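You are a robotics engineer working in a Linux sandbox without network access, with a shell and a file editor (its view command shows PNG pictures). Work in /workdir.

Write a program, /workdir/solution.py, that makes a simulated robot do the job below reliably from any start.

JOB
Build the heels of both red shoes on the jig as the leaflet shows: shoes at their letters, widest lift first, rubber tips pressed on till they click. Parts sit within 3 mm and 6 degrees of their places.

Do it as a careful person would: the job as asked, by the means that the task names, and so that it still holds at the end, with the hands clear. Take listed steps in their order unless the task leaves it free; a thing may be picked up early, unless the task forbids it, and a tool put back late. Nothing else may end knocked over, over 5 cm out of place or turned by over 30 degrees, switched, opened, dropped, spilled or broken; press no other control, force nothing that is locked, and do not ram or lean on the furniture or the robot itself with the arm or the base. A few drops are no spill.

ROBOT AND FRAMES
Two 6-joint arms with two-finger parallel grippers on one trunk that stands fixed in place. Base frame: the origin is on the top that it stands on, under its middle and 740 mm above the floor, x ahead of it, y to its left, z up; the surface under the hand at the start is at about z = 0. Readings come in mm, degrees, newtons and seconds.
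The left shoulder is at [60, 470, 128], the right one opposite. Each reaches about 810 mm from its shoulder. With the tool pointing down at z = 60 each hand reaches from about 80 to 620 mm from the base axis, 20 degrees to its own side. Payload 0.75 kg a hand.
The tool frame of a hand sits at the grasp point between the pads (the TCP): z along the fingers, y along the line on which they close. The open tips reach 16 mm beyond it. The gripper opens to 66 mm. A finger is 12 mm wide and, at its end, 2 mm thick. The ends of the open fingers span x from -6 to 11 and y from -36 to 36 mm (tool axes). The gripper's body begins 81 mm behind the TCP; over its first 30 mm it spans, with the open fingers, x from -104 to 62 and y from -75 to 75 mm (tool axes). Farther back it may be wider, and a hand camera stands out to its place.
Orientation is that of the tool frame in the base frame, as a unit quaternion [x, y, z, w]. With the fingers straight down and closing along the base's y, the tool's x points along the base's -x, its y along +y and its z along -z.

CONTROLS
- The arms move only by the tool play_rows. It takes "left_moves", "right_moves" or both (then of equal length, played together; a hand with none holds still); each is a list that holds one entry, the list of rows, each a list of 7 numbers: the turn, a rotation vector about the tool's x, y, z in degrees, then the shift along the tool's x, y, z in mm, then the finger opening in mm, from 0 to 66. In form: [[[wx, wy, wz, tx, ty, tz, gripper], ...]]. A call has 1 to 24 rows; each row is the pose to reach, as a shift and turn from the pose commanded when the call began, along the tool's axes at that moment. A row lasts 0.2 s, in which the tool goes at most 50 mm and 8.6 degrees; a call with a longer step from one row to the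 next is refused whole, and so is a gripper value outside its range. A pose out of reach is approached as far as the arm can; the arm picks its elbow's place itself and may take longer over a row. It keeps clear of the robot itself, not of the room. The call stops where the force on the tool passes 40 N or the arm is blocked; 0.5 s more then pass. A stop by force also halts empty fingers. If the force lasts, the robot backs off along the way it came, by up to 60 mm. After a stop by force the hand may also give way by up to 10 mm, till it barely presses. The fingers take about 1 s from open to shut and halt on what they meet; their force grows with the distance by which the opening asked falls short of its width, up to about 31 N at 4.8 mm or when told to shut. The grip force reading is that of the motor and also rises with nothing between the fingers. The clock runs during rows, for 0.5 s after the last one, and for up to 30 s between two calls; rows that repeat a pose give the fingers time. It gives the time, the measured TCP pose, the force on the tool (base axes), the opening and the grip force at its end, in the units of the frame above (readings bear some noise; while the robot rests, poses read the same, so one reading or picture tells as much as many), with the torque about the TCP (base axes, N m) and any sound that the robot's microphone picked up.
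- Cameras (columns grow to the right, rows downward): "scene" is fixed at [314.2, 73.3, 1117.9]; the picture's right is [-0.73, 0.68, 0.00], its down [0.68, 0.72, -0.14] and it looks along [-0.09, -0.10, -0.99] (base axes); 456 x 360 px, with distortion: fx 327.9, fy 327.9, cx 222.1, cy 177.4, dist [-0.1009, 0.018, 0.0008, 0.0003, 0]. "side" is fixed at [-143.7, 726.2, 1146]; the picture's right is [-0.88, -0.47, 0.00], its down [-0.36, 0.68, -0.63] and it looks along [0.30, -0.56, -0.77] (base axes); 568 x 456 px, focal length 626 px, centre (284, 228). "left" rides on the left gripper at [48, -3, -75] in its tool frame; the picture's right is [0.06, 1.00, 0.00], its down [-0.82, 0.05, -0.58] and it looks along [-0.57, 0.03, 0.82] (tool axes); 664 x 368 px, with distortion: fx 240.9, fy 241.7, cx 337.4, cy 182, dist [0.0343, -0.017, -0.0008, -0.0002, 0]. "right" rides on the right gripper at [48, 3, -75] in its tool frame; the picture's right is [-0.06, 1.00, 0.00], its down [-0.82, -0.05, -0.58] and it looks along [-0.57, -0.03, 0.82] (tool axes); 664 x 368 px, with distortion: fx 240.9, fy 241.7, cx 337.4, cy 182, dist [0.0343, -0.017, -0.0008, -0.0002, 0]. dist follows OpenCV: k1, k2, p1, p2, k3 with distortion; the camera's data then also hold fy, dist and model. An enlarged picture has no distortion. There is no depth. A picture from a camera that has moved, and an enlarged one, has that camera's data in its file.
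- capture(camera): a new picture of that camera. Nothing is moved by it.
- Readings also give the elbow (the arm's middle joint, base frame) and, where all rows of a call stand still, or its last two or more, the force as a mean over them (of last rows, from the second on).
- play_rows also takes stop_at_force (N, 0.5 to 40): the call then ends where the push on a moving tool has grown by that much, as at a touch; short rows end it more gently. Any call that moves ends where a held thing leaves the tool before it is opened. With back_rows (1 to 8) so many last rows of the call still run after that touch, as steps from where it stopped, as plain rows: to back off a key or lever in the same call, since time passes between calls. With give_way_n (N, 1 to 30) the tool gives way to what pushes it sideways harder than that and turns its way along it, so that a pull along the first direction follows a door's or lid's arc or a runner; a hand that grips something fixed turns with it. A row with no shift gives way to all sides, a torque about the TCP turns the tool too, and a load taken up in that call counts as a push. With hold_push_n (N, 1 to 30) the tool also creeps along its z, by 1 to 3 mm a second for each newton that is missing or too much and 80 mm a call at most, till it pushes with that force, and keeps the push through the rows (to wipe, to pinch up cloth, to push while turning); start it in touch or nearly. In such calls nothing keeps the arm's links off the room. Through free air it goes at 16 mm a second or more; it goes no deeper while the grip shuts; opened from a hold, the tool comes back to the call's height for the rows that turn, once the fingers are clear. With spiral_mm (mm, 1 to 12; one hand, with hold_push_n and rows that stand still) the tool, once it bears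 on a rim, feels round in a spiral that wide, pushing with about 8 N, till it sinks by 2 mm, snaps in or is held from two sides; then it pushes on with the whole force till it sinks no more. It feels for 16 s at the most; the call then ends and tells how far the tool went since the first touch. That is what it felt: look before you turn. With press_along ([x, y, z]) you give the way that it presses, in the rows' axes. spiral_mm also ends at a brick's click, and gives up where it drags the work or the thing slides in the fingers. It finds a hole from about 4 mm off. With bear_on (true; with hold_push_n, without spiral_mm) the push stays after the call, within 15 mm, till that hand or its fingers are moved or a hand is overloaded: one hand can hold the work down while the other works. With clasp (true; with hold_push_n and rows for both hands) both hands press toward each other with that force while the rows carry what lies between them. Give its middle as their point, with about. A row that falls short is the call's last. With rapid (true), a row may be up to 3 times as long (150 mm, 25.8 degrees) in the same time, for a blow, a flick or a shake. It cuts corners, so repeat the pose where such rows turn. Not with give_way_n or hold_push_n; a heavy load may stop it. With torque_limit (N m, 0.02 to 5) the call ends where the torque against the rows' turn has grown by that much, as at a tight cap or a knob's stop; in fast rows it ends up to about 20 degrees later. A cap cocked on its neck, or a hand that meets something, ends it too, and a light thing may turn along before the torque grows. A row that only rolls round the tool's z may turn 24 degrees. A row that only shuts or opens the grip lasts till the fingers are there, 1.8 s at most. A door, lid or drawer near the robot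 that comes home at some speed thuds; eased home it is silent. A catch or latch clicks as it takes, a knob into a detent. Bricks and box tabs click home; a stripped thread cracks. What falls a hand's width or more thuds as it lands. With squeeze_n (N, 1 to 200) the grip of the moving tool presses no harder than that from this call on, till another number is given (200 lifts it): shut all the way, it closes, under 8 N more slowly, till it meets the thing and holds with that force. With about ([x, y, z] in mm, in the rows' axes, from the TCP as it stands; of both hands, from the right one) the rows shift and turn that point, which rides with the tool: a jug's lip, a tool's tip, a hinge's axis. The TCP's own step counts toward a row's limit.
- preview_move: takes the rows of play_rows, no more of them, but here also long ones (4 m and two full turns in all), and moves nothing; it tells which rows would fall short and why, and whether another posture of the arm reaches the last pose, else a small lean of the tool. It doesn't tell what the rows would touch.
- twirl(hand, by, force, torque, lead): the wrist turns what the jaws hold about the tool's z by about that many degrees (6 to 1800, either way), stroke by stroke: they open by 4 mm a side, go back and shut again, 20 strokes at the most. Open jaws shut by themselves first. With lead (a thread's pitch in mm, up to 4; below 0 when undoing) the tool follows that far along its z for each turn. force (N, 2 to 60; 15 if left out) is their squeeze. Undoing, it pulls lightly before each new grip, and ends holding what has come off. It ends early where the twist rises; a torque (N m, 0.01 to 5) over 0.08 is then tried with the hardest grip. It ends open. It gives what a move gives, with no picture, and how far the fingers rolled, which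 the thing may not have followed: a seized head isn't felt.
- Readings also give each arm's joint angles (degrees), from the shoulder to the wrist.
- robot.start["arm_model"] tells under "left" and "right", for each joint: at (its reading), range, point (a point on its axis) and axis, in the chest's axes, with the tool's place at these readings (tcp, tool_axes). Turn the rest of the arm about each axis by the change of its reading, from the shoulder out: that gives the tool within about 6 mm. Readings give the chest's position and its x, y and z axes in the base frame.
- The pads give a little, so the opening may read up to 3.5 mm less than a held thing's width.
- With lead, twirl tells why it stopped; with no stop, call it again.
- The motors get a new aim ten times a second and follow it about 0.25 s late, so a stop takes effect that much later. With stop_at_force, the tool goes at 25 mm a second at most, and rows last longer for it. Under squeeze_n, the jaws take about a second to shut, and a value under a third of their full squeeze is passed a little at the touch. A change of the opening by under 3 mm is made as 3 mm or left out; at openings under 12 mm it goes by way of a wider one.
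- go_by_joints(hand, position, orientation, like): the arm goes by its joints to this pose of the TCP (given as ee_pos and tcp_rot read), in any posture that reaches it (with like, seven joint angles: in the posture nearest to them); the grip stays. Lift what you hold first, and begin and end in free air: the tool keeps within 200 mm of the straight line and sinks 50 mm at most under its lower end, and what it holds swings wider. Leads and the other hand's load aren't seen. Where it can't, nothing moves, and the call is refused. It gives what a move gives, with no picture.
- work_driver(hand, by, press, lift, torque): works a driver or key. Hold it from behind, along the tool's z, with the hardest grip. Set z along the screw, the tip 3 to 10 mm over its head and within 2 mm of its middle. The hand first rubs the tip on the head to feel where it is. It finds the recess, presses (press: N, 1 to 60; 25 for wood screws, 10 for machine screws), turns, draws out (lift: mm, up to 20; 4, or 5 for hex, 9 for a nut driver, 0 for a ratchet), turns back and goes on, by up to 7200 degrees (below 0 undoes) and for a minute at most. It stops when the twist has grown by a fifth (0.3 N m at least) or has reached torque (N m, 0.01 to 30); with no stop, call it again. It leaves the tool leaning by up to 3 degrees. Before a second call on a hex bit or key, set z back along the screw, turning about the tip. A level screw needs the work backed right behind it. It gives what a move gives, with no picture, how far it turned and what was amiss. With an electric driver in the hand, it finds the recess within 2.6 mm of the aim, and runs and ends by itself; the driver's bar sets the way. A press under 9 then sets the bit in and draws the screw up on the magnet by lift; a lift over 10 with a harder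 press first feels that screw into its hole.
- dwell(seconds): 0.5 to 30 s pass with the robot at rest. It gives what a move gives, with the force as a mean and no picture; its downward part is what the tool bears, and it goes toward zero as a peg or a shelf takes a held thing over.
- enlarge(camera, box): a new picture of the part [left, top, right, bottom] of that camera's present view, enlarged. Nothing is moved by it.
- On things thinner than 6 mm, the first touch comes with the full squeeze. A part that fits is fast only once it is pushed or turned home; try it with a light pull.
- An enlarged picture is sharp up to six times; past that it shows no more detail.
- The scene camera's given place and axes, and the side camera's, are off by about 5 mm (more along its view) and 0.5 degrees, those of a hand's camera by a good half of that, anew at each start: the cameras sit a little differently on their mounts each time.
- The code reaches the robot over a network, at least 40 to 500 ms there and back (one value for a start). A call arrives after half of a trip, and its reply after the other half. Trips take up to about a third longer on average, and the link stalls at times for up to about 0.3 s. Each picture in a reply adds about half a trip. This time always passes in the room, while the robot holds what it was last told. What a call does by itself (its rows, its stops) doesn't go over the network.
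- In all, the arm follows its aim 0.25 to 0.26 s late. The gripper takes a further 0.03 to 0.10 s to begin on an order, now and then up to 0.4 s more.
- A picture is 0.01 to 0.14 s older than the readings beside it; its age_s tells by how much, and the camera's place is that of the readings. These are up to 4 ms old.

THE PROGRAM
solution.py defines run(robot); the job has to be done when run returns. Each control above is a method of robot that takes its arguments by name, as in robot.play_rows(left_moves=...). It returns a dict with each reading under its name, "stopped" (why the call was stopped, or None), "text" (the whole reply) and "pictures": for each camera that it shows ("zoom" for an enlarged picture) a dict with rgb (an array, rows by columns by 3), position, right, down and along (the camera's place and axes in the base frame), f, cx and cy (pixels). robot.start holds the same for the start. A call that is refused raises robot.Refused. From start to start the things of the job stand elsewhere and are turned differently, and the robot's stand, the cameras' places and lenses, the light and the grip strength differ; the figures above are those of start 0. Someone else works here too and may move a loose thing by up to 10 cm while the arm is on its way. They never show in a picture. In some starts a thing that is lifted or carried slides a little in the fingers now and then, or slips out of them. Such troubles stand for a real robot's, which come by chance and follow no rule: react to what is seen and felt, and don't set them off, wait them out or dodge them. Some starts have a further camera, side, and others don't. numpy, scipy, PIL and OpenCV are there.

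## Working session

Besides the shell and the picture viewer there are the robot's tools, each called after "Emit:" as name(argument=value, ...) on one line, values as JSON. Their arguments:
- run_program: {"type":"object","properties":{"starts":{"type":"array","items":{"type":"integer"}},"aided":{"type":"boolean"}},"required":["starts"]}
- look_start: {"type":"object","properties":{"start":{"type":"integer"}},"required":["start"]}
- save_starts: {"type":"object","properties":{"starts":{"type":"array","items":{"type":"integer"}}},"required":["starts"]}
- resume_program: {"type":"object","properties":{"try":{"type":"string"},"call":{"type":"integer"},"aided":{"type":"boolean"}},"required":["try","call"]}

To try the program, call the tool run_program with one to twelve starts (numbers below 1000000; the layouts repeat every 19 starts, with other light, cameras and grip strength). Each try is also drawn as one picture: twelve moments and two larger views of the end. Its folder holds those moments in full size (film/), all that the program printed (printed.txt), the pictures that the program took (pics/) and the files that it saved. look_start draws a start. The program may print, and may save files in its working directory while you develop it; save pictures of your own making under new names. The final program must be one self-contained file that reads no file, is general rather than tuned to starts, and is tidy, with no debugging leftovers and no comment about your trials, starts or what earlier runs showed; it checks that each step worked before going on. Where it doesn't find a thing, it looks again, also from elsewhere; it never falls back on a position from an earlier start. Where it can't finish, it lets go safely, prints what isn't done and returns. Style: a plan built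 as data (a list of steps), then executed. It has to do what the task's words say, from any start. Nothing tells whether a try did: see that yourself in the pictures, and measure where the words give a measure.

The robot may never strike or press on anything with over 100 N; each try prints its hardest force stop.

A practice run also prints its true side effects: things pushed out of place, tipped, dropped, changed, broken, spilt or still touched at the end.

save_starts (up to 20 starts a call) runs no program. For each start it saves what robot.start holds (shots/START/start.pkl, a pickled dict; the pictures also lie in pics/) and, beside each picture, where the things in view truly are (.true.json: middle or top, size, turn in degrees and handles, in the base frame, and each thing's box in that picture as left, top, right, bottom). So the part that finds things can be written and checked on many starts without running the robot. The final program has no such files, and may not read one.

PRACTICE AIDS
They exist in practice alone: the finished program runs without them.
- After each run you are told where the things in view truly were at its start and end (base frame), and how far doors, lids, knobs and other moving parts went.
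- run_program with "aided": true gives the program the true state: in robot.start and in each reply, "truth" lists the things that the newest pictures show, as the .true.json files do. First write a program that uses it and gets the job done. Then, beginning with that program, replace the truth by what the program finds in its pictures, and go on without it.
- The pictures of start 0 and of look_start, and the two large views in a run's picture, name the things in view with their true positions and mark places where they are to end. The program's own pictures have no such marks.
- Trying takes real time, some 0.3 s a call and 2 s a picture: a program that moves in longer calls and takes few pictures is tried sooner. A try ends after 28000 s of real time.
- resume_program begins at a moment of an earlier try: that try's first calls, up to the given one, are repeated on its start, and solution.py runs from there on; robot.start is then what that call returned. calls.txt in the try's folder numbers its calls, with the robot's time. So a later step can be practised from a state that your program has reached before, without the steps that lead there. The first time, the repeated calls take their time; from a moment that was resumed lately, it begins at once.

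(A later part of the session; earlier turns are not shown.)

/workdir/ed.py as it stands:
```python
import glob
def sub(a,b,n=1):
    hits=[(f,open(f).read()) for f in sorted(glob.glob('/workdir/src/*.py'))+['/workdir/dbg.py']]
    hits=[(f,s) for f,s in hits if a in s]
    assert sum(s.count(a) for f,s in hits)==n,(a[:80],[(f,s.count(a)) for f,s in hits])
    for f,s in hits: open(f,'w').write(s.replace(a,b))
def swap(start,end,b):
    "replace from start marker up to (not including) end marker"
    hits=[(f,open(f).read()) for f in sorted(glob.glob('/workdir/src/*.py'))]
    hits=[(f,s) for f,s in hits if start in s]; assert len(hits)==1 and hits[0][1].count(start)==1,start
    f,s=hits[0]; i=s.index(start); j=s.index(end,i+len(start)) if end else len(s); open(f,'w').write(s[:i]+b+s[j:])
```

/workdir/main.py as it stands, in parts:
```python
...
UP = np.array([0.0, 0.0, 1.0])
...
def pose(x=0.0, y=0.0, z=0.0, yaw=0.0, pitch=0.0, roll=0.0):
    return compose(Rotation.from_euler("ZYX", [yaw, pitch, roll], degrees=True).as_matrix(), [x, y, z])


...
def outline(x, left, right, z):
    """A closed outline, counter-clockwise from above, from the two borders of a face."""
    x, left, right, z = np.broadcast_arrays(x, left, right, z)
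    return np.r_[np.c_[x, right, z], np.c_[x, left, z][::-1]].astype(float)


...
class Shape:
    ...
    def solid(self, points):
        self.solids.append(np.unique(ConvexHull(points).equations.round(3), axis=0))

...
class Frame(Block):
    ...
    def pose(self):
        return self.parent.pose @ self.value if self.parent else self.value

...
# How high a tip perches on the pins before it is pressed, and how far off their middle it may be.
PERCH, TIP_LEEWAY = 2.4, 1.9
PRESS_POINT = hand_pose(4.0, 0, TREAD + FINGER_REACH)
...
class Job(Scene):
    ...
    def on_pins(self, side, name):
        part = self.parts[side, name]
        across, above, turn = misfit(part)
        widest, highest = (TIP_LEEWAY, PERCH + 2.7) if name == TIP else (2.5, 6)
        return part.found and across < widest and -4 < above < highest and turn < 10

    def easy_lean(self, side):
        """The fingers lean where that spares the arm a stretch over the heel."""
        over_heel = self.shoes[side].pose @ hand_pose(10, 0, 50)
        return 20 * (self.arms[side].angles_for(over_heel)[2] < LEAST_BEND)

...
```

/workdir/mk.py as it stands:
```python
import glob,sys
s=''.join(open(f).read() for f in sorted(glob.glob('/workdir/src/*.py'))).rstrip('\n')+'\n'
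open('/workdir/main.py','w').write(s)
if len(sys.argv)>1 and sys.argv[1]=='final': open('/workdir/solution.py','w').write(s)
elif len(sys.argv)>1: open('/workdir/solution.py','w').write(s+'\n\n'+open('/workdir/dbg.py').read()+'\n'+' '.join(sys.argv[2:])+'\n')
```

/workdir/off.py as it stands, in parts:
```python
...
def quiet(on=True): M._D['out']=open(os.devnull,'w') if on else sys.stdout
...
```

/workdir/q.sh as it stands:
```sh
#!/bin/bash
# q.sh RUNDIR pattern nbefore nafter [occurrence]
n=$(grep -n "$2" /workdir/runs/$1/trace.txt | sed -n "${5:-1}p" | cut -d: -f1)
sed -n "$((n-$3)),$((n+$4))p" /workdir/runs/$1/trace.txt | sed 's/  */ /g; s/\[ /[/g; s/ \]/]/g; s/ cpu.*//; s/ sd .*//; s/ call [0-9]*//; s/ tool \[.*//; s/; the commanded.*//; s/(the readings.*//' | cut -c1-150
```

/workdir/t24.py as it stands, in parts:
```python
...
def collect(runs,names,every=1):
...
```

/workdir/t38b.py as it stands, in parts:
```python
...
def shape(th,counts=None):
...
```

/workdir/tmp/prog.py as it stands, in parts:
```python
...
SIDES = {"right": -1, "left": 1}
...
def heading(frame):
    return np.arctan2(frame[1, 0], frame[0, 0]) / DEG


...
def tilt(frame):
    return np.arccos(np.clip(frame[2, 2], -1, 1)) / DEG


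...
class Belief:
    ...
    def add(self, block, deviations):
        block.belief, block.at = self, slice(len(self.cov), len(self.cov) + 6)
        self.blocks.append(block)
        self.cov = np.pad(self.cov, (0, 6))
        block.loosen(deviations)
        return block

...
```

```bash
cd /workdir && cat >> t86.py <<'E'
T=[r for r in rows if 'tip' in r[2] and not r[5]]
h=np.array([np.hypot(*r[4][:2]) for r in T]); print(len(h),np.percentile(h,[50,80,90,95,100]))
for r in T:
    if np.hypot(*r[4][:2])>1.3: print(r[0],r[1],r[4])
E
python t86.py | tail -12; ./q.sh 038_start344 "SETBACK the right shoe does not" 40 14
```

```text
037_start341 right rubber tip [257.8  19.2 161. ] miss [2.1 1.4 1.3] F before [-0.5 -3.8 -0.6] moved [ 1.3  0.1 -6.9]
038_start334 right grey lift [251.5  24.7 162.1] miss [1.8 1.  9. ] F before [0.7 1.3 1.5] moved [ 1.6 -0.1 -4.7]
038_start343 right grey lift [257.8  33.4 159. ] miss [1.5 1.  6.8] F before [-1.2 -1.7  1.1] moved [ 1.   0.6 -6.6]
038_start353 right brown lift [252.2  26.  158.5] miss [ 2.2  2.  10.1] F before [1.1 1.1 2.5] moved [ 2.1  0.4 -7.6]
038_start356 right cream lift [252.3  28.3 157.8] miss [-0.   1.8  8.6] F before [-0.1 -1.2  0.9] moved [ 0.6  1.4 -8. ]
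86 [0.5 1.  1.2 1.3 1.9]
036_start311 right [ 1.4 -0.2  0.7]
037_start324 left [ 0.1 -1.6  0.5]
037_start337 right [-0.1  1.3 -1. ]
038_start348 right [ 1.1 -0.8 -0.5]
038_start354 right [1.7 0.9 1.2]
038_start359 right [ 0.5  1.5 -1.2]
 == advance 0.7 miss [-1.3 1. 1.9]
PIC 27 right
 - right shoe n104 sup0.95 sur75 col0.48
 + right shoe n102 sup0.97 sur1 col0.48 WIDE5 in room [144.5 -266. 40.2] ypr[119.4 4.1 65.5]
 play right 1 t249 [121.9 -211.4 45.6] ypr[110.9 -6.6 45.6] trail [2.8 2.9 8.9] F [4.5 1.9 16.1] w 57.7 
 play right 11 t252 [122.9 -208.6 115.7] ypr[110.3 -6.7 45.2] trail [1.2 -0.8 -7.2] F [0.6 0. -7.1] w 57.3 
PIC 28 right
 - right shoe n93 sup0.42 sur8 col0.12
 + right shoe n70 sup0.94 sur12 col0.44 WIDE5 in hand [-55.7 -0.8 13.2] ypr[-3.1 25.4 17.5]
 play right 53 t268 [252.8 -204.9 162.6] ypr[9.9 -22.4 -20.5] trail [-2.7 2.3 1.5] F [-0.6 -1.6 -1.5] w 57.3 
PIC 29 right
 + right shoe n68 sup0.93 sur14 col0.43 in hand [-55.8 -0.8 14.6] ypr[-3.2 26.7 17.4]
 + right board n13 sup1.00 sur1 col0.25 in room [372.9 -191.8 0.2] ypr[-1. -0. -0.1]
 play right 10 t272 [345.2 -98.5 155.] ypr[10.6 -23.7 -21.6] trail [-5.5 0.9 -4.3] F [-3.8 -7.8 -4.6] w 57.3 
 play right 10 t275 [348.1 -98.2 149.3] ypr[10.8 -24. -21.] trail [-3.8 2.2 -0.5] F [-0.4 -1.3 -2.] w 57.3 
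PIC 30 right
 + right shoe n67 sup0.87 sur5 col0.45 in hand [-55.7 -0.6 15.4] ypr[-3.5 27.5 17.1]
 play right 10 t279 [349.2 -96.2 137.7] ypr[11.7 -25.1 -21.] trail [-3.9 3.4 -0.1] F [-0.6 -0.6 -2.1] w 57.3 
PIC 31 right
 + right shoe n66 sup0.91 sur2 col0.47 in hand [-55.7 -0.5 15.8] ypr[-3.6 27.9 16.9]
 play right 11 t283 [349.7 -97. 137.9] ypr[11.4 -25.5 -20.5] trail [-3.5 3.3 0.3] F [-0.2 0.6 -1.1] w 57.3 
PIC 32 right
 + right shoe n65 sup0.91 sur2 col0.46 in hand [-55.5 -0.4 16.2] ypr[-3.7 28.3 16.7]
 play right 7 t286 [350. -98.6 123.] ypr[11.6 -25.6 -20.9] trail [-3. 2. 0.8] F [0.7 0.5 -1.3] w 57.3 
 == advance 0.7 miss [0.7 -1.2 0.7]
PIC 33 right
 + right shoe n66 sup0.92 sur1 col0.44 in hand [-55.3 -0.3 16.6] ypr[-3.8 28.6 16.6]
 play right 7 t289 [353.1 -96.3 114.9] ypr[11.7 -27.2 -20.5] trail [0.1 4.3 9.6] F [-1.8 0.8 4.9] w 57.3 
 play right 3 t291 [349.6 -95. 108.2] ypr[11.7 -26.8 -20.5] trail [-3.2 5.6 8.9] F [-3.1 0.1 7.1] w 56.9 
 == advance 2.9 miss [0.5 2.5 2.9]
PIC 34 right
 + right shoe n67 sup0.91 sur16 col0.41 in hand [-54.9 -0.4 17.6] ypr[-3.8 29.7 16.1]
 play right 1 t293 [350.4 -96. 104.1] ypr[11.7 -26.6 -20.9] trail [-2.5 4.7 4.9] F [-0.4 0.8 1.5] w 65.9 
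 play right 11 t296 [352.2 -96.3 164.2] ypr[12.1 -26.5 -21.6] trail [-2. 0.6 -11.4] F [1.4 1.5 -3.2] w 65.9 
 play right 14 t300 [277.9 -124.2 176.9] ypr[-1. -5.3 -1.] trail [-1.8 1.6 -2.6] F [3.2 4.6 1.8] w 65.9 
PIC 35 right
 + right shoe n146 sup0.97 sur1 col0.57 in right board [-82.5 88. 96.] ypr[-0.1 0. -0.8]
 play right 10 t304 [278.5 -173.2 180.4] ypr[-1.3 -5.4 -0.8] trail [-0.5 1.3 0.1] F [1. 3.3 1.4] w 65.9 
PIC 36 right
 + right shoe n120 sup0.97 sur1 col0.53 in right board [-83.3 88.2 96.6] ypr[-0.4 -0.2 -0.6]
SETBACK the right shoe does not sit on the jig
 play right 1 t307 [278.6 -173.6 180.7] ypr[-1.4 -5.4 -0.8] trail [-0.5 1.1 0.] F [0.1 1.9 -0.4] w 65.9 
STEP set the right shoe on the jig
 == grasp [58. 3.6 2.] ypr[0. -12. 0.]
 play right 18 t312 [339.3 -98.3 167.1] ypr[-0.7 -12.5 -1.1] trail [-2. 2.6 4.] F [-1.4 -0.8 0.1] w 65.9 
PIC 37 right
 + right shoe n113 sup0.97 sur0 col0.45 in right board [-83. 88.1 96.5] ypr[-0.3 -0.2 -0.6]
 play right 10 t317 [345.2 -98.4 131.1] ypr[-1.1 -12. -1.1] trail [-1.2 2.9 4.9] F [0.2 2.3 2.5] w 65.9 
PIC 38 right
 + right shoe n114 sup0.98 sur1 col0.44 in right board [-83.6 87.7 96.7] ypr[-0.3 -0.2 -0.4]
 + jig n39 sup0.69 sur9 col0.12 in room [331.7 75.8 0.3] ypr[1. 0. -0.1]
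 play right 10 t321 [349.5 -98.1 99.] ypr[-0.6 -12. -0.8] trail [-3. 3.7 4.7] F [0.1 1.1 1.6] w 65.9 
 == advance 0.3 miss [-2.1 0.4 -0.2]
PIC 39 right
 + right shoe n88 sup0.95 sur3 col0.41 in right board [-83.3 88. 96.9] ypr[-0.3 -0.2 -0.3]
```

```bash
cd /workdir && sed -n 140,172p src/b_shapes.py; grep -h "lift n.* in room\|tip n.* in room" runs/03[6-8]_*/trace.txt | sed 's/.*in room \[ *//; s/\].*//' | awk '{z=$3; b[int(z+0.5)]++} END{for(k in b) print k,b[k]}' | sort -n | tr '\n' ';'
```

```text
    return shape.finished()


def board_shape(side):
    shape = plate_shape(125.2, 135.3, 7.8, 0.4, "wood")
    middle = SIDES[side] * SEAT_ON_BOARD[1]
    post = outline([66, 105], middle + 29, middle - 29, 102)
    shape.solid(np.r_[post, post - 94 * UP])
    peg = circle(SEAT_ON_BOARD[0] + PIN_X, middle, 34, 5)
    shape.solid(np.r_[peg, peg - 26 * UP])
    block = outline([-15.5, 14.5], 13, -13, BLOCK_HEIGHT - 0.5)
    for x in (-85, 0, 85):
        for y in (12, 94):
            shape.solid(np.r_[block, block - 8 * UP] + [x, SIDES[side] * y, 0])
    return shape.finished()


def shoe_shape(side):
    shape = Shape(spacing=5)
    x, left, right, z = SOLE.T
    if side == "right":
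        left, right = -right, -left
    sole = outline(x, left, right, z)
    shape.prism(sole, sole - SOLE_THICKNESS * UP, solid=False)
    for pin in (-PIN_X, PIN_X):
        shape.prism(circle(pin, 0, PIN_HEIGHT - 3, 2.55), circle(pin, 0, 3, 2.55), rims=False, corners=True)
    shape.letter(side, 133.65, {"left": 11.25, "right": 8.5}[side], 34.2, 25.5)
    crest, topline = (np.c_[sole[:, :2] * [1, width], np.interp(sole[:, 0], *line)]
                      for width, line in ((0.3, CREST), (0.8, TOPLINE)))
    for start, end in ((-30, 35), (34, 65), (64, 115), (114, 198)):
        piece = (sole[:, 0] > start) & (sole[:, 0] < end)
        shape.solid(np.r_[sole[piece], topline[piece], crest[piece]])
    shape.patch("tan", outline(x, left - 8, right + 8, z)[3::2])
5 1;7 3;8 2;9 10;10 6;11 24;12 34;13 68;14 126;15 400;16 515;17 252;18 82;19 15;20 7;21 4;22 2;23 1;144 2;
```

```bash
cd /workdir && for f in runs/03[2-8]_*/trace.txt; do awk -v f=$f '/^STEP/{s=$0} /lift n.* in room|tip n.* in room/{k=$2" "$3; last[k]=$0} /== grasp/{ if (s ~ /lift|tip/) {split(s,a," "); k=a[8]" "a[4]; x=last[k]; sub(/.*in room/,"",x); sub(/ sd.*/,"",x); print substr(f,6,12), a[4],a[8], x, $0}}' $f; done | sed 's/  */ /g' | cut -c1-170
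```

```text
032_start153 orange right [ 265. -212.9 10.6] ypr[7.4 0.2 0.5] == grasp [ 3.8 0. 18.4] ypr[ 0. -20. 0.]
032_start153 grey right [ 348.4 -202.2 11.6] ypr[ 5. -4.1 2.9] == grasp [10. 0. 17.4] ypr[ 0. -0. 0.]
032_start153 grey left [355. 440.7 10.2] ypr[-0.8 -1.6 0.6] == grasp [10. 0. 17.4] ypr[ 0. -0. 0.]
032_start153 rubber left [439.6 436.5 13. ] ypr[-1.5 0.4 -0.1] == grasp [ 3.8 0. 18.4] ypr[ 0. -20. 0.]
032_start156 orange right [ 252.8 -318.8 11.8] ypr[0.1 0.1 0.8] == grasp [10. 0. 17.4] ypr[ 0. -0. 0.]
032_start156 grey right [ 340.2 -318.8 9. ] ypr[-0. -3.1 1.7] == grasp [10. 0. 17.4] ypr[ 0. -0. 0.]
032_start156 grey left [359.2 334.8 10.8] ypr[-1.8 -1.7 0.8] == grasp [10. 0. 17.4] ypr[ 0. -0. 0.]
032_start160 orange left [425.9 301.3 24. ] ypr[ 1.1 -0.7 0.7] == grasp [-1.6 3.1 17.4] ypr[90. -0. 0.]
032_start160 grey left [351. 384. 9.2] ypr[-0.5 -1.1 0.5] == grasp [10. 0. 17.4] ypr[ 0. -0. 0.]
032_start161 orange right [ 258.2 -260.1 13.3] ypr[0.8 0.2 1. ] == grasp [10. 0. 17.4] ypr[ 0. -0. 0.]
032_start161 grey left [353.1 409.4 9.7] ypr[-3.2 -1.6 0.8] == grasp [10. 0. 17.4] ypr[ 0. -0. 0.]
032_start161 rubber left [437.8 402.5 12.1] ypr[-3.1 0. 0.2] == grasp [ 3.8 0. 18.4] ypr[ 0. -20. 0.]
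034_start205 grey right [ 347.4 -265.5 20.5] ypr[-1. 0.8 -0.1] == grasp [10. 0. 17.4] ypr[ 0. -0. 0.]
034_start205 grey left [377.2 415.3 11.3] ypr[-4.2 -1.2 1.2] == grasp [10. 0. 17.4] ypr[ 0. -0. 0.]
034_start210 orange left [440. 360.7 12.3] ypr[-0.7 -0.2 -0.2] == grasp [-1.6 -3.1 17.4] ypr[-90. -0. 0.]
034_start210 grey right [ 351.2 -200. 12.7] ypr[ 8.6 -1.4 0.7] == grasp [ 3.8 0. 18.4] ypr[ 0. -20. 0.]
034_start210 grey right [ 352. -202.7 12.2] ypr[ 6.1 -3.3 2. ] == grasp [-1.1 0. 17.7] ypr[ 0. -35. 0.]
034_start210 grey right [ 144.1 -355.5 -0. ] ypr[-127. 0.6 0.3] == grasp [-1.6 -3.1 18.4] ypr[ 90. -20. 0.]
034_start210 grey right [ 144.1 -355.5 -0. ] ypr[-127. 0.6 0.3] == grasp [-1.6 -3.1 17.4] ypr[-90. -0. 0.]
034_start210 grey right [ 144.1 -355.5 -0. ] ypr[-127. 0.6 0.3] == grasp [-1.6 3.1 17.4] ypr[90. -0. 0.]
034_start210 grey right [ 144.1 -355.5 -0. ] ypr[-127. 0.6 0.3] == grasp [-1.6 -7.9 17.7] ypr[ 90. -35. 0.]
035_start202 grey right [ 339.4 -200. 20.6] ypr[-0.3 0.6 0.4] == grasp [ 3.8 0. 18.4] ypr[ 0. -20. 0.]
035_start202 grey left [338.4 442.8 12. ] ypr[ 0.9 -1.4 1.1] == grasp [10. 0. 17.4] ypr[ 0. -0. 0.]
035_start205 grey right [ 344.8 -267.7 20.9] ypr[-1. 0.8 0.3] == grasp [10. 0. 17.4] ypr[ 0. -0. 0.]
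035_start205 grey left [370.8 413.4 11.3] ypr[-3.5 -0.9 0.9] == grasp [10. 0. 17.4] ypr[ 0. -0. 0.]
035_start210 orange right [ 266.7 -212.2 12.9] ypr[ 7.9 -0.1 0.8] == grasp [ 3.8 0. 18.4] ypr[ 0. -20. 0.]
035_start210 grey left [357.6 444.8 11.6] ypr[-0.7 -1.6 0.7] == grasp [10. 0. 17.4] ypr[ 0. -0. 0.]
035_start63/ grey left [352.4 421.7 11.5] ypr[-2. -1.4 0.7] == grasp [10. 0. 17.4] ypr[ 0. -0. 0.]
036_start301 orange right [ 261. -260. 10.9] ypr[-0.2 -0. 0.3] == grasp [10. 0. 17.4] ypr[ 0. -0. 0.]
036_start301 grey right [ 347.4 -260.3 10.8] ypr[ 1.7 -1.5 0.7] == grasp [10. 0. 17.4] ypr[ 0. -0. 0.]
036_start301 grey left [342.6 403.6 10.8] ypr[ 2.7 -1.5 0.9] == grasp [10. 0. 17.4] ypr[ 0. -0. 0.]
036_start302 orange right [ 260.7 -323.5 10.5] ypr[ 0.7 -0.1 0.4] == grasp [10. 0. 17.4] ypr[ 0. -0. 0.]
036_start303 grey right [ 342.9 -215.3 11.9] ypr[ 8.1 -1. 1. ] == grasp [ 3.8 0. 18.4] ypr[ 0. -20. 0.]
036_start303 grey left [365.9 432.5 11.8] ypr[-9. -1.3 0.6] == grasp [10. 0. 17.4] ypr[ 0. -0. 0.]
036_start304 cream right [ 342.2 -410.9 12.6] ypr[-0.3 -1.8 -0.4] == grasp [10. 0. 17.4] ypr[ 0. -0. 0.]
036_start304 grey right [ 339.1 -328.4 20.5] ypr[-1. 0.5 -0. ] == grasp [10. 0. 17.4] ypr[ 0. -0. 0.]
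036_start306 orange right [ 289.5 -204.5 7.3] ypr[-1. 0.4 0.4] == grasp [ 3.8 0. 18.4] ypr[ 0. -20. 0.]
036_start307 orange left [421.6 313.6 12.2] ypr[0.6 0.3 0.1] == grasp [-1.6 -3.1 17.4] ypr[-90. -0. 0.]
036_start307 grey right [ 340.5 -253.5 11.3] ypr[ 0.3 -1. 0.6] == grasp [10. 0. 17.4] ypr[ 0. -0. 0.]
036_start307 grey left [335.8 395.6 8.2] ypr[ 1.6 -0.8 0.8] == grasp [10. 0. 17.4] ypr[ 0. -0. 0.]
036_start307 rubber left [419.2 395.8 11.9] ypr[ 1. 0.6 -0.3] == grasp [10. 0. 17.4] ypr[ 0. -0. 0.]
036_start308 cream right [ 337.2 -406.9 12.6] ypr[-0.5 -1.6 -0.2] == grasp [10. 0. 17.4] ypr[ 0. -0. 0.]
036_start308 grey right [ 333.6 -324.5 21.1] ypr[-1.4 0.5 -0. ] == grasp [10. 0. 17.4] ypr[ 0. -0. 0.]
036_start308 grey left [358.4 329.8 12.4] ypr[-2.8 -1.5 0.8] == grasp [10. 0. 17.4] ypr[ 0. -0. 0.]
036_start308 rubber left [443.5 324.6 12.8] ypr[-2.8 1. -0.1] == grasp [ 3.8 0. 18.4] ypr[ 0. -20. 0.]
036_start309 grey left [342.4 441.6 12.5] ypr[-2.9 -1. 0.8] == grasp [10. 0. 17.4] ypr[ 0. -0. 0.]
036_start309 rubber left [429. 436.1 10.5] ypr[-1.9 1.2 0.1] == grasp [ 3.8 0. 18.4] ypr[ 0. -20. 0.]
036_start310 grey right [ 343.9 -224.3 12.9] ypr[ 3.6 -1.1 0.9] == grasp [ 3.8 0. 18.4] ypr[ 0. -20. 0.]
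036_start311 cream right [ 351.4 -290.8 13.2] ypr[ 1.1 -1.7 -0.6] == grasp [ 3.8 0. 18.4] ypr[ 0. -20. 0.]
036_start311 grey right [ 345.8 -208.5 21.6] ypr[0.4 0.7 0. ] == grasp [ 3.8 0. 18.4] ypr[ 0. -20. 0.]
036_start311 grey left [344. 432.3 12.7] ypr[ 0.9 -0.5 1.1] == grasp [10. 0. 17.4] ypr[ 0. -0. 0.]
036_start311 rubber left [429.7 433.4 12.8] ypr[1.2 0.4 0.1] == grasp [ 3.8 0. 18.4] ypr[ 0. -20. 0.]
037_start311 cream right [ 349.1 -293.2 12.8] ypr[ 0.6 -2. -0.9] == grasp [ 3.8 0. 18.4] ypr[ 0. -20. 0.]
037_start311 grey right [ 343.3 -210.9 21.8] ypr[-0.2 0.9 0.1] == grasp [ 3.8 0. 18.4] ypr[ 0. -20. 0.]
037_start311 grey left [344.3 429.1 12.7] ypr[ 0.2 -0.6 1.2] == grasp [10. 0. 17.4] ypr[ 0. -0. 0.]
037_start320 grey right [ 341.2 -266.3 20.3] ypr[-1.1 0.8 0.1] == grasp [10. 0. 17.4] ypr[ 0. -0. 0.]
037_start320 grey left [341.3 396.4 12.2] ypr[ 1.8 -1.2 0.9] == grasp [10. 0. 17.4] ypr[ 0. -0. 0.]
037_start325 orange right [ 293.8 -201.9 7.2] ypr[-0.6 0.5 0. ] == grasp [ 3.8 0. 18.4] ypr[ 0. -20. 0.]
037_start325 grey right [ 377.9 -204.1 12.6] ypr[-0.2 -0.7 0. ] == grasp [ 3.8 0. 18.4] ypr[ 0. -20. 0.]
037_start325 grey left [336.8 441.9 12.7] ypr[ 1.9 -1.4 0.9] == grasp [10. 0. 17.4] ypr[ 0. -0. 0.]
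037_start328 grey right [ 380.5 -198.9 12.8] ypr[ 4.9 -1. 1.1] == grasp [ 3.8 0. 18.4] ypr[ 0. -20. 0.]
037_start328 grey left [346.7 452.4 10.3] ypr[ 0.3 -1.6 0.9] == grasp [10. 0. 17.4] ypr[ 0. -0. 0.]
037_start329 grey left [353.4 424.6 12.1] ypr[-1.4 -1.4 0.6] == grasp [10. 0. 17.4] ypr[ 0. -0. 0.]
037_start330 grey right [ 346.2 -208.9 12. ] ypr[ 1.7 -1.1 1. ] == grasp [ 3.8 0. 18.4] ypr[ 0. -20. 0.]
037_start334 orange left [428.6 365.3 8.9] ypr[-5.5 -1.8 -0.1] == grasp [-1.6 -3.1 17.4] ypr[-90. -0. 0.]
037_start335 grey right [ 333.3 -204.2 20.4] ypr[-1.2 0.3 0.1] == grasp [ 3.8 0. 18.4] ypr[ 0. -20. 0.]
037_start337 orange left [425. 371.6 20.1] ypr[ 3.1 -1. 0.5] == grasp [-1.6 -3.1 17.4] ypr[-90. -0. 0.]
037_start337 grey left [341.8 451.3 11.4] ypr[ 2.1 -1.2 0.8] == grasp [10. 0. 17.4] ypr[ 0. -0. 0.]
037_start341 grey right [ 337.2 -217. 20.8] ypr[3.9 0.4 0.1] == grasp [ 3.8 0. 18.4] ypr[ 0. -20. 0.]
037_start341 grey left [362.8 431.6 12.3] ypr[-10.1 -1.2 0.6] == grasp [10. 0. 17.4] ypr[ 0. -0. 0.]
038_start334 grey right [ 355.3 -202.4 12.7] ypr[ 7.1 -1.2 0.9] == grasp [ 3.8 0. 18.4] ypr[ 0. -20. 0.]
038_start334 grey left [344.9 459.1 12. ] ypr[-4.5 -1. 1.2] == grasp [10. 0. 17.4] ypr[ 0. -0. 0.]
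038_start343 grey left [356.2 444.1 12.2] ypr[-0.8 -1.4 0.7] == grasp [10. 0. 17.4] ypr[ 0. -0. 0.]
038_start344 orange right [ 291.1 -200.4 10.9] ypr[-0.7 0.1 0.5] == grasp [ 3.8 0. 18.4] ypr[ 0. -20. 0.]
038_start344 grey right [ 377. -201.7 12.6] ypr[-0.9 -0.9 1.2] == grasp [ 3.8 0. 18.4] ypr[ 0. -20. 0.]
038_start344 grey left [336.9 441.8 12.2] ypr[ 0.9 -1.5 0.7] == grasp [10. 0. 17.4] ypr[ 0. -0. 0.]
038_start345 orange right [ 257. -252.2 12.4] ypr[-0.1 0. 0.4] == grasp [10. 0. 17.4] ypr[ 0. -0. 0.]
038_start345 orange left [428.8 318.2 11.8] ypr[0.5 0. 0.2] == grasp [-1.6 -3.1 17.4] ypr[-90. -0. 0.]
038_start345 grey left [340.5 399.2 11. ] ypr[ 2. -1.2 0.8] == grasp [10. 0. 17.4] ypr[ 0. -0. 0.]
038_start347 orange right [ 290.6 -211.4 10.6] ypr[3.5 0.1 0.3] == grasp [ 3.8 0. 18.4] ypr[ 0. -20. 0.]
038_start348 grey left [355.8 428.3 11.3] ypr[-0.1 -1.4 1. ] == grasp [10. 0. 17.4] ypr[ 0. -0. 0.]
038_start349 orange right [ 260.2 -210.9 10.6] ypr[ 1.1 -0. 0.5] == grasp [ 3.8 0. 18.4] ypr[ 0. -20. 0.]
038_start349 grey right [ 346.1 -210. 12.3] ypr[ 2.5 -0.9 0.9] == grasp [ 3.8 0. 18.4] ypr[ 0. -20. 0.]
038_start349 grey left [343.9 429.8 11.8] ypr[ 0.6 -1.8 0.8] == grasp [10. 0. 17.4] ypr[ 0. -0. 0.]
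038_start353 grey right [ 355.1 -202.1 12.7] ypr[ 6.4 -0.9 0.5] == grasp [ 3.8 0. 18.4] ypr[ 0. -20. 0.]
038_start354 orange left [415.2 352.7 23.2] ypr[ 0.6 -0.8 1. ] == grasp [-1.6 3.1 17.4] ypr[90. -0. 0.]
038_start354 right 357 == grasp [ 3.8 0. 20.2] ypr[ 0. -20. 0.]
038_start354 rubber left [423.3 433.5 12.4] ypr[-0.2 0.2 -0.2] == grasp [ 3.8 0. 18.4] ypr[ 0. -20. 0.]
038_start356 grey right [ 343.7 -189.9 20. ] ypr[-0.5 1. -0.3] == grasp [ 3.8 0. 18.4] ypr[ 0. -20. 0.]
038_start356 grey left [343.3 449.6 12.2] ypr[ 1.5 -1.1 0.7] == grasp [10. 0. 17.4] ypr[ 0. -0. 0.]
038_start356 rubber left [429.6 450.8 11.6] ypr[2.4 0.9 0.1] == grasp [ 3.8 0. 18.4] ypr[ 0. -20. 0.]
038_start359 orange right [ 256.6 -318.7 11.9] ypr[1.6 0. 0.4] == grasp [10. 0. 17.4] ypr[ 0. -0. 0.]
038_start359 grey right [ 343.6 -316.2 10.5] ypr[ 2.2 -0.6 0.6] == grasp [10. 0. 17.4] ypr[ 0. -0. 0.]
038_start359 rubber right [ 259.1 -403. 11.9] ypr[ 1.8 -1. 0.1] == grasp [15.8 0. 16.2] ypr[ 0. 20. 0.]
038_start359 rubber left [418.4 361.9 8.9] ypr[ 4.5 0.6 -0. ] == grasp [ 3.8 0. 18.4] ypr[ 0. -20. 0.]
038_start360 grey right [ 340. -214.8 21.1] ypr[ 5.9 1.3 -0. ] == grasp [ 3.8 0. 18.4] ypr[ 0. -20. 0.]
```

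```bash
cd /workdir && sed -n 28,42p src/b_shapes.py; grep -n "BLOCK_HEIGHT" src/*.py; cat > t91.py <<'E'
import sys,off,glob,re,gc,numpy as np
from numpy.linalg import inv,norm
M=off.M; off.quiet()
np.set_printoptions(precision=1,suppress=True,linewidth=220)
B=np.array([(x,y) for x in (-85,0,85) for y in (12,94)]); out=[]
for d in sorted(glob.glob('runs/038_*')+glob.glob('runs/036_*')+glob.glob('runs/032_*')):
    L=open(d+'/trace.txt').read().split('\n'); O=off.Off(d[5:]); done=set(); n=0
    for i,l in enumerate(L):
        if l.startswith('PIC'): n=int(l.split()[1])
        m=re.match(r'STEP put the (.*) on the (\w+) shoe',l)
        if m and m[0] not in done:
            done.add(m[0]); j=O.at(n,True); p=j.parts[m[2],m[1]]
            if not p.found: continue
            own=inv(j.boards[m[2]].pose)@p.pose; e=own[:2,3]*[1,M.SIDES[m[2]]]-B; e=e[norm(e,axis=1).argmin()]
            out.append([*e,norm(e),own[2,3],M.tilt(own),M.heading(own)])
    del O; gc.collect()
print(len(out)); print(np.percentile(out,[0,1,5,50,95,99,100],axis=0))
E
timeout 500 python t91.py
```

```text
    [146.2, 41.1, -36.7, 34.2], [158.2, 39.9, -34.2, 34.2], [170.2, 37.6, -30.4, 34.2], [182.2, 34.6, -26.1, 34.2],
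    [190.2, 32.2, -22.9, 34.2], [196.8, 24.4, -15.2, 34.2]])
SOLE_THICKNESS = 3.5
# Along the shoe: the far side of the last, and where the red upper ends.
CREST = ([-30, -20, -8, 40, 70, 85, 100, 115, 150, 185, 197], [-20, -70, -80, -78, -61, -45, -27, -14, -3, 5, 15])
TOPLINE = ([-30, 0, 40, 60, 95, 115, 197], [-55, -58, -47, -37, -12, -8, 15])
SHOE_MIDDLE = pose(70, 0, -15)
SEAT_ON_JIG, SEAT_ON_BOARD = (-84.0, 52.0, 112.0), (-83.0, -87.4, 96.0)
# How high the parts lie on the blocks of their board.
BLOCK_HEIGHT = 16.0

# Borders of the letters as (up, right) in letter heights, with the paint on their left.
LETTERS = {
    "left": [[(0, 0), (0, 0.76), (0.15, 0.76), (0.15, 0.2), (1, 0.2), (1, 0), (0, 0)]],
    "right": [[(0.73, 0.85), (0.88, 0.79), (1, 0.59), (1, 0), (0, 0), (0, 0.2), (0.385, 0.2), (0.385, 0.455),
src/b_shapes.py:37:BLOCK_HEIGHT = 16.0
src/b_shapes.py:150:    block = outline([-15.5, 14.5], 13, -13, BLOCK_HEIGHT - 0.5)
src/f_job.py:534:        if abs(part.pose[2, 3] - BLOCK_HEIGHT) < 3.5 and tilt(part.pose) < 4 and abs(heading(part.pose)) < 25:
277
[[-7.5 -5.5  0.1  7.3  0.  -2.3]
 [-3.3 -5.2  0.2  9.9  0.1 -1.7]
 [-2.1 -4.   0.4 11.2  0.2 -0.9]
 [ 0.4 -0.8  2.  15.3  0.7  0.1]
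 [ 3.   1.3  4.6 19.   2.   1. ]
 [ 4.   4.2  6.3 21.7  2.7  1.6]
 [ 5.5  6.   7.5 24.2  3.2  2. ]]
```

```bash
cd /workdir && cat > e1.py <<'E'
from ed import *
sub('''# How high the parts lie on the blocks of their board.
BLOCK_HEIGHT = 16.0
''','''# Where the blocks that carry the parts stand on the left board.
BLOCKS = np.array([(x, y, 0) for x in (-85, 0, 85) for y in (12, 94)])
''')
sub('''    block = outline([-15.5, 14.5], 13, -13, BLOCK_HEIGHT - 0.5)
    for x in (-85, 0, 85):
        for y in (12, 94):
            shape.solid(np.r_[block, block - 8 * UP] + [x, SIDES[side] * y, 0])
''','''    block = outline([-15.5, 14.5], 13, -13, 15.5)
    for place in BLOCKS * [1, SIDES[side], 1]:
        shape.solid(np.r_[block, block - 8 * UP] + place)
''')
sub('''    def easy_lean(self, side):''','''    def on_block(self, side, name):
        own = inv(self.boards[side].pose) @ self.parts[side, name].pose
        across = norm((BLOCKS * [1, SIDES[side], 1] - own[:3, 3])[:, :2], axis=1).min()
        return across < 11 and tilt(own) < 4 and abs(heading(own)) < 15

    def easy_lean(self, side):''')
sub('''        if abs(part.pose[2, 3] - BLOCK_HEIGHT) < 3.5 and tilt(part.pose) < 4 and abs(heading(part.pose)) < 25:
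''','''        if self.on_block(side, name):
''')
sub('PERCH, TIP_LEEWAY = 2.4, 1.9','PERCH, TIP_LEEWAY = 2.4, 1.6')
sub('PERCH + 2.7)','PERCH + 1.5)')
E
python e1.py && python mk.py dev && awk 'length>120' main.py
```

```text
(no output)
```

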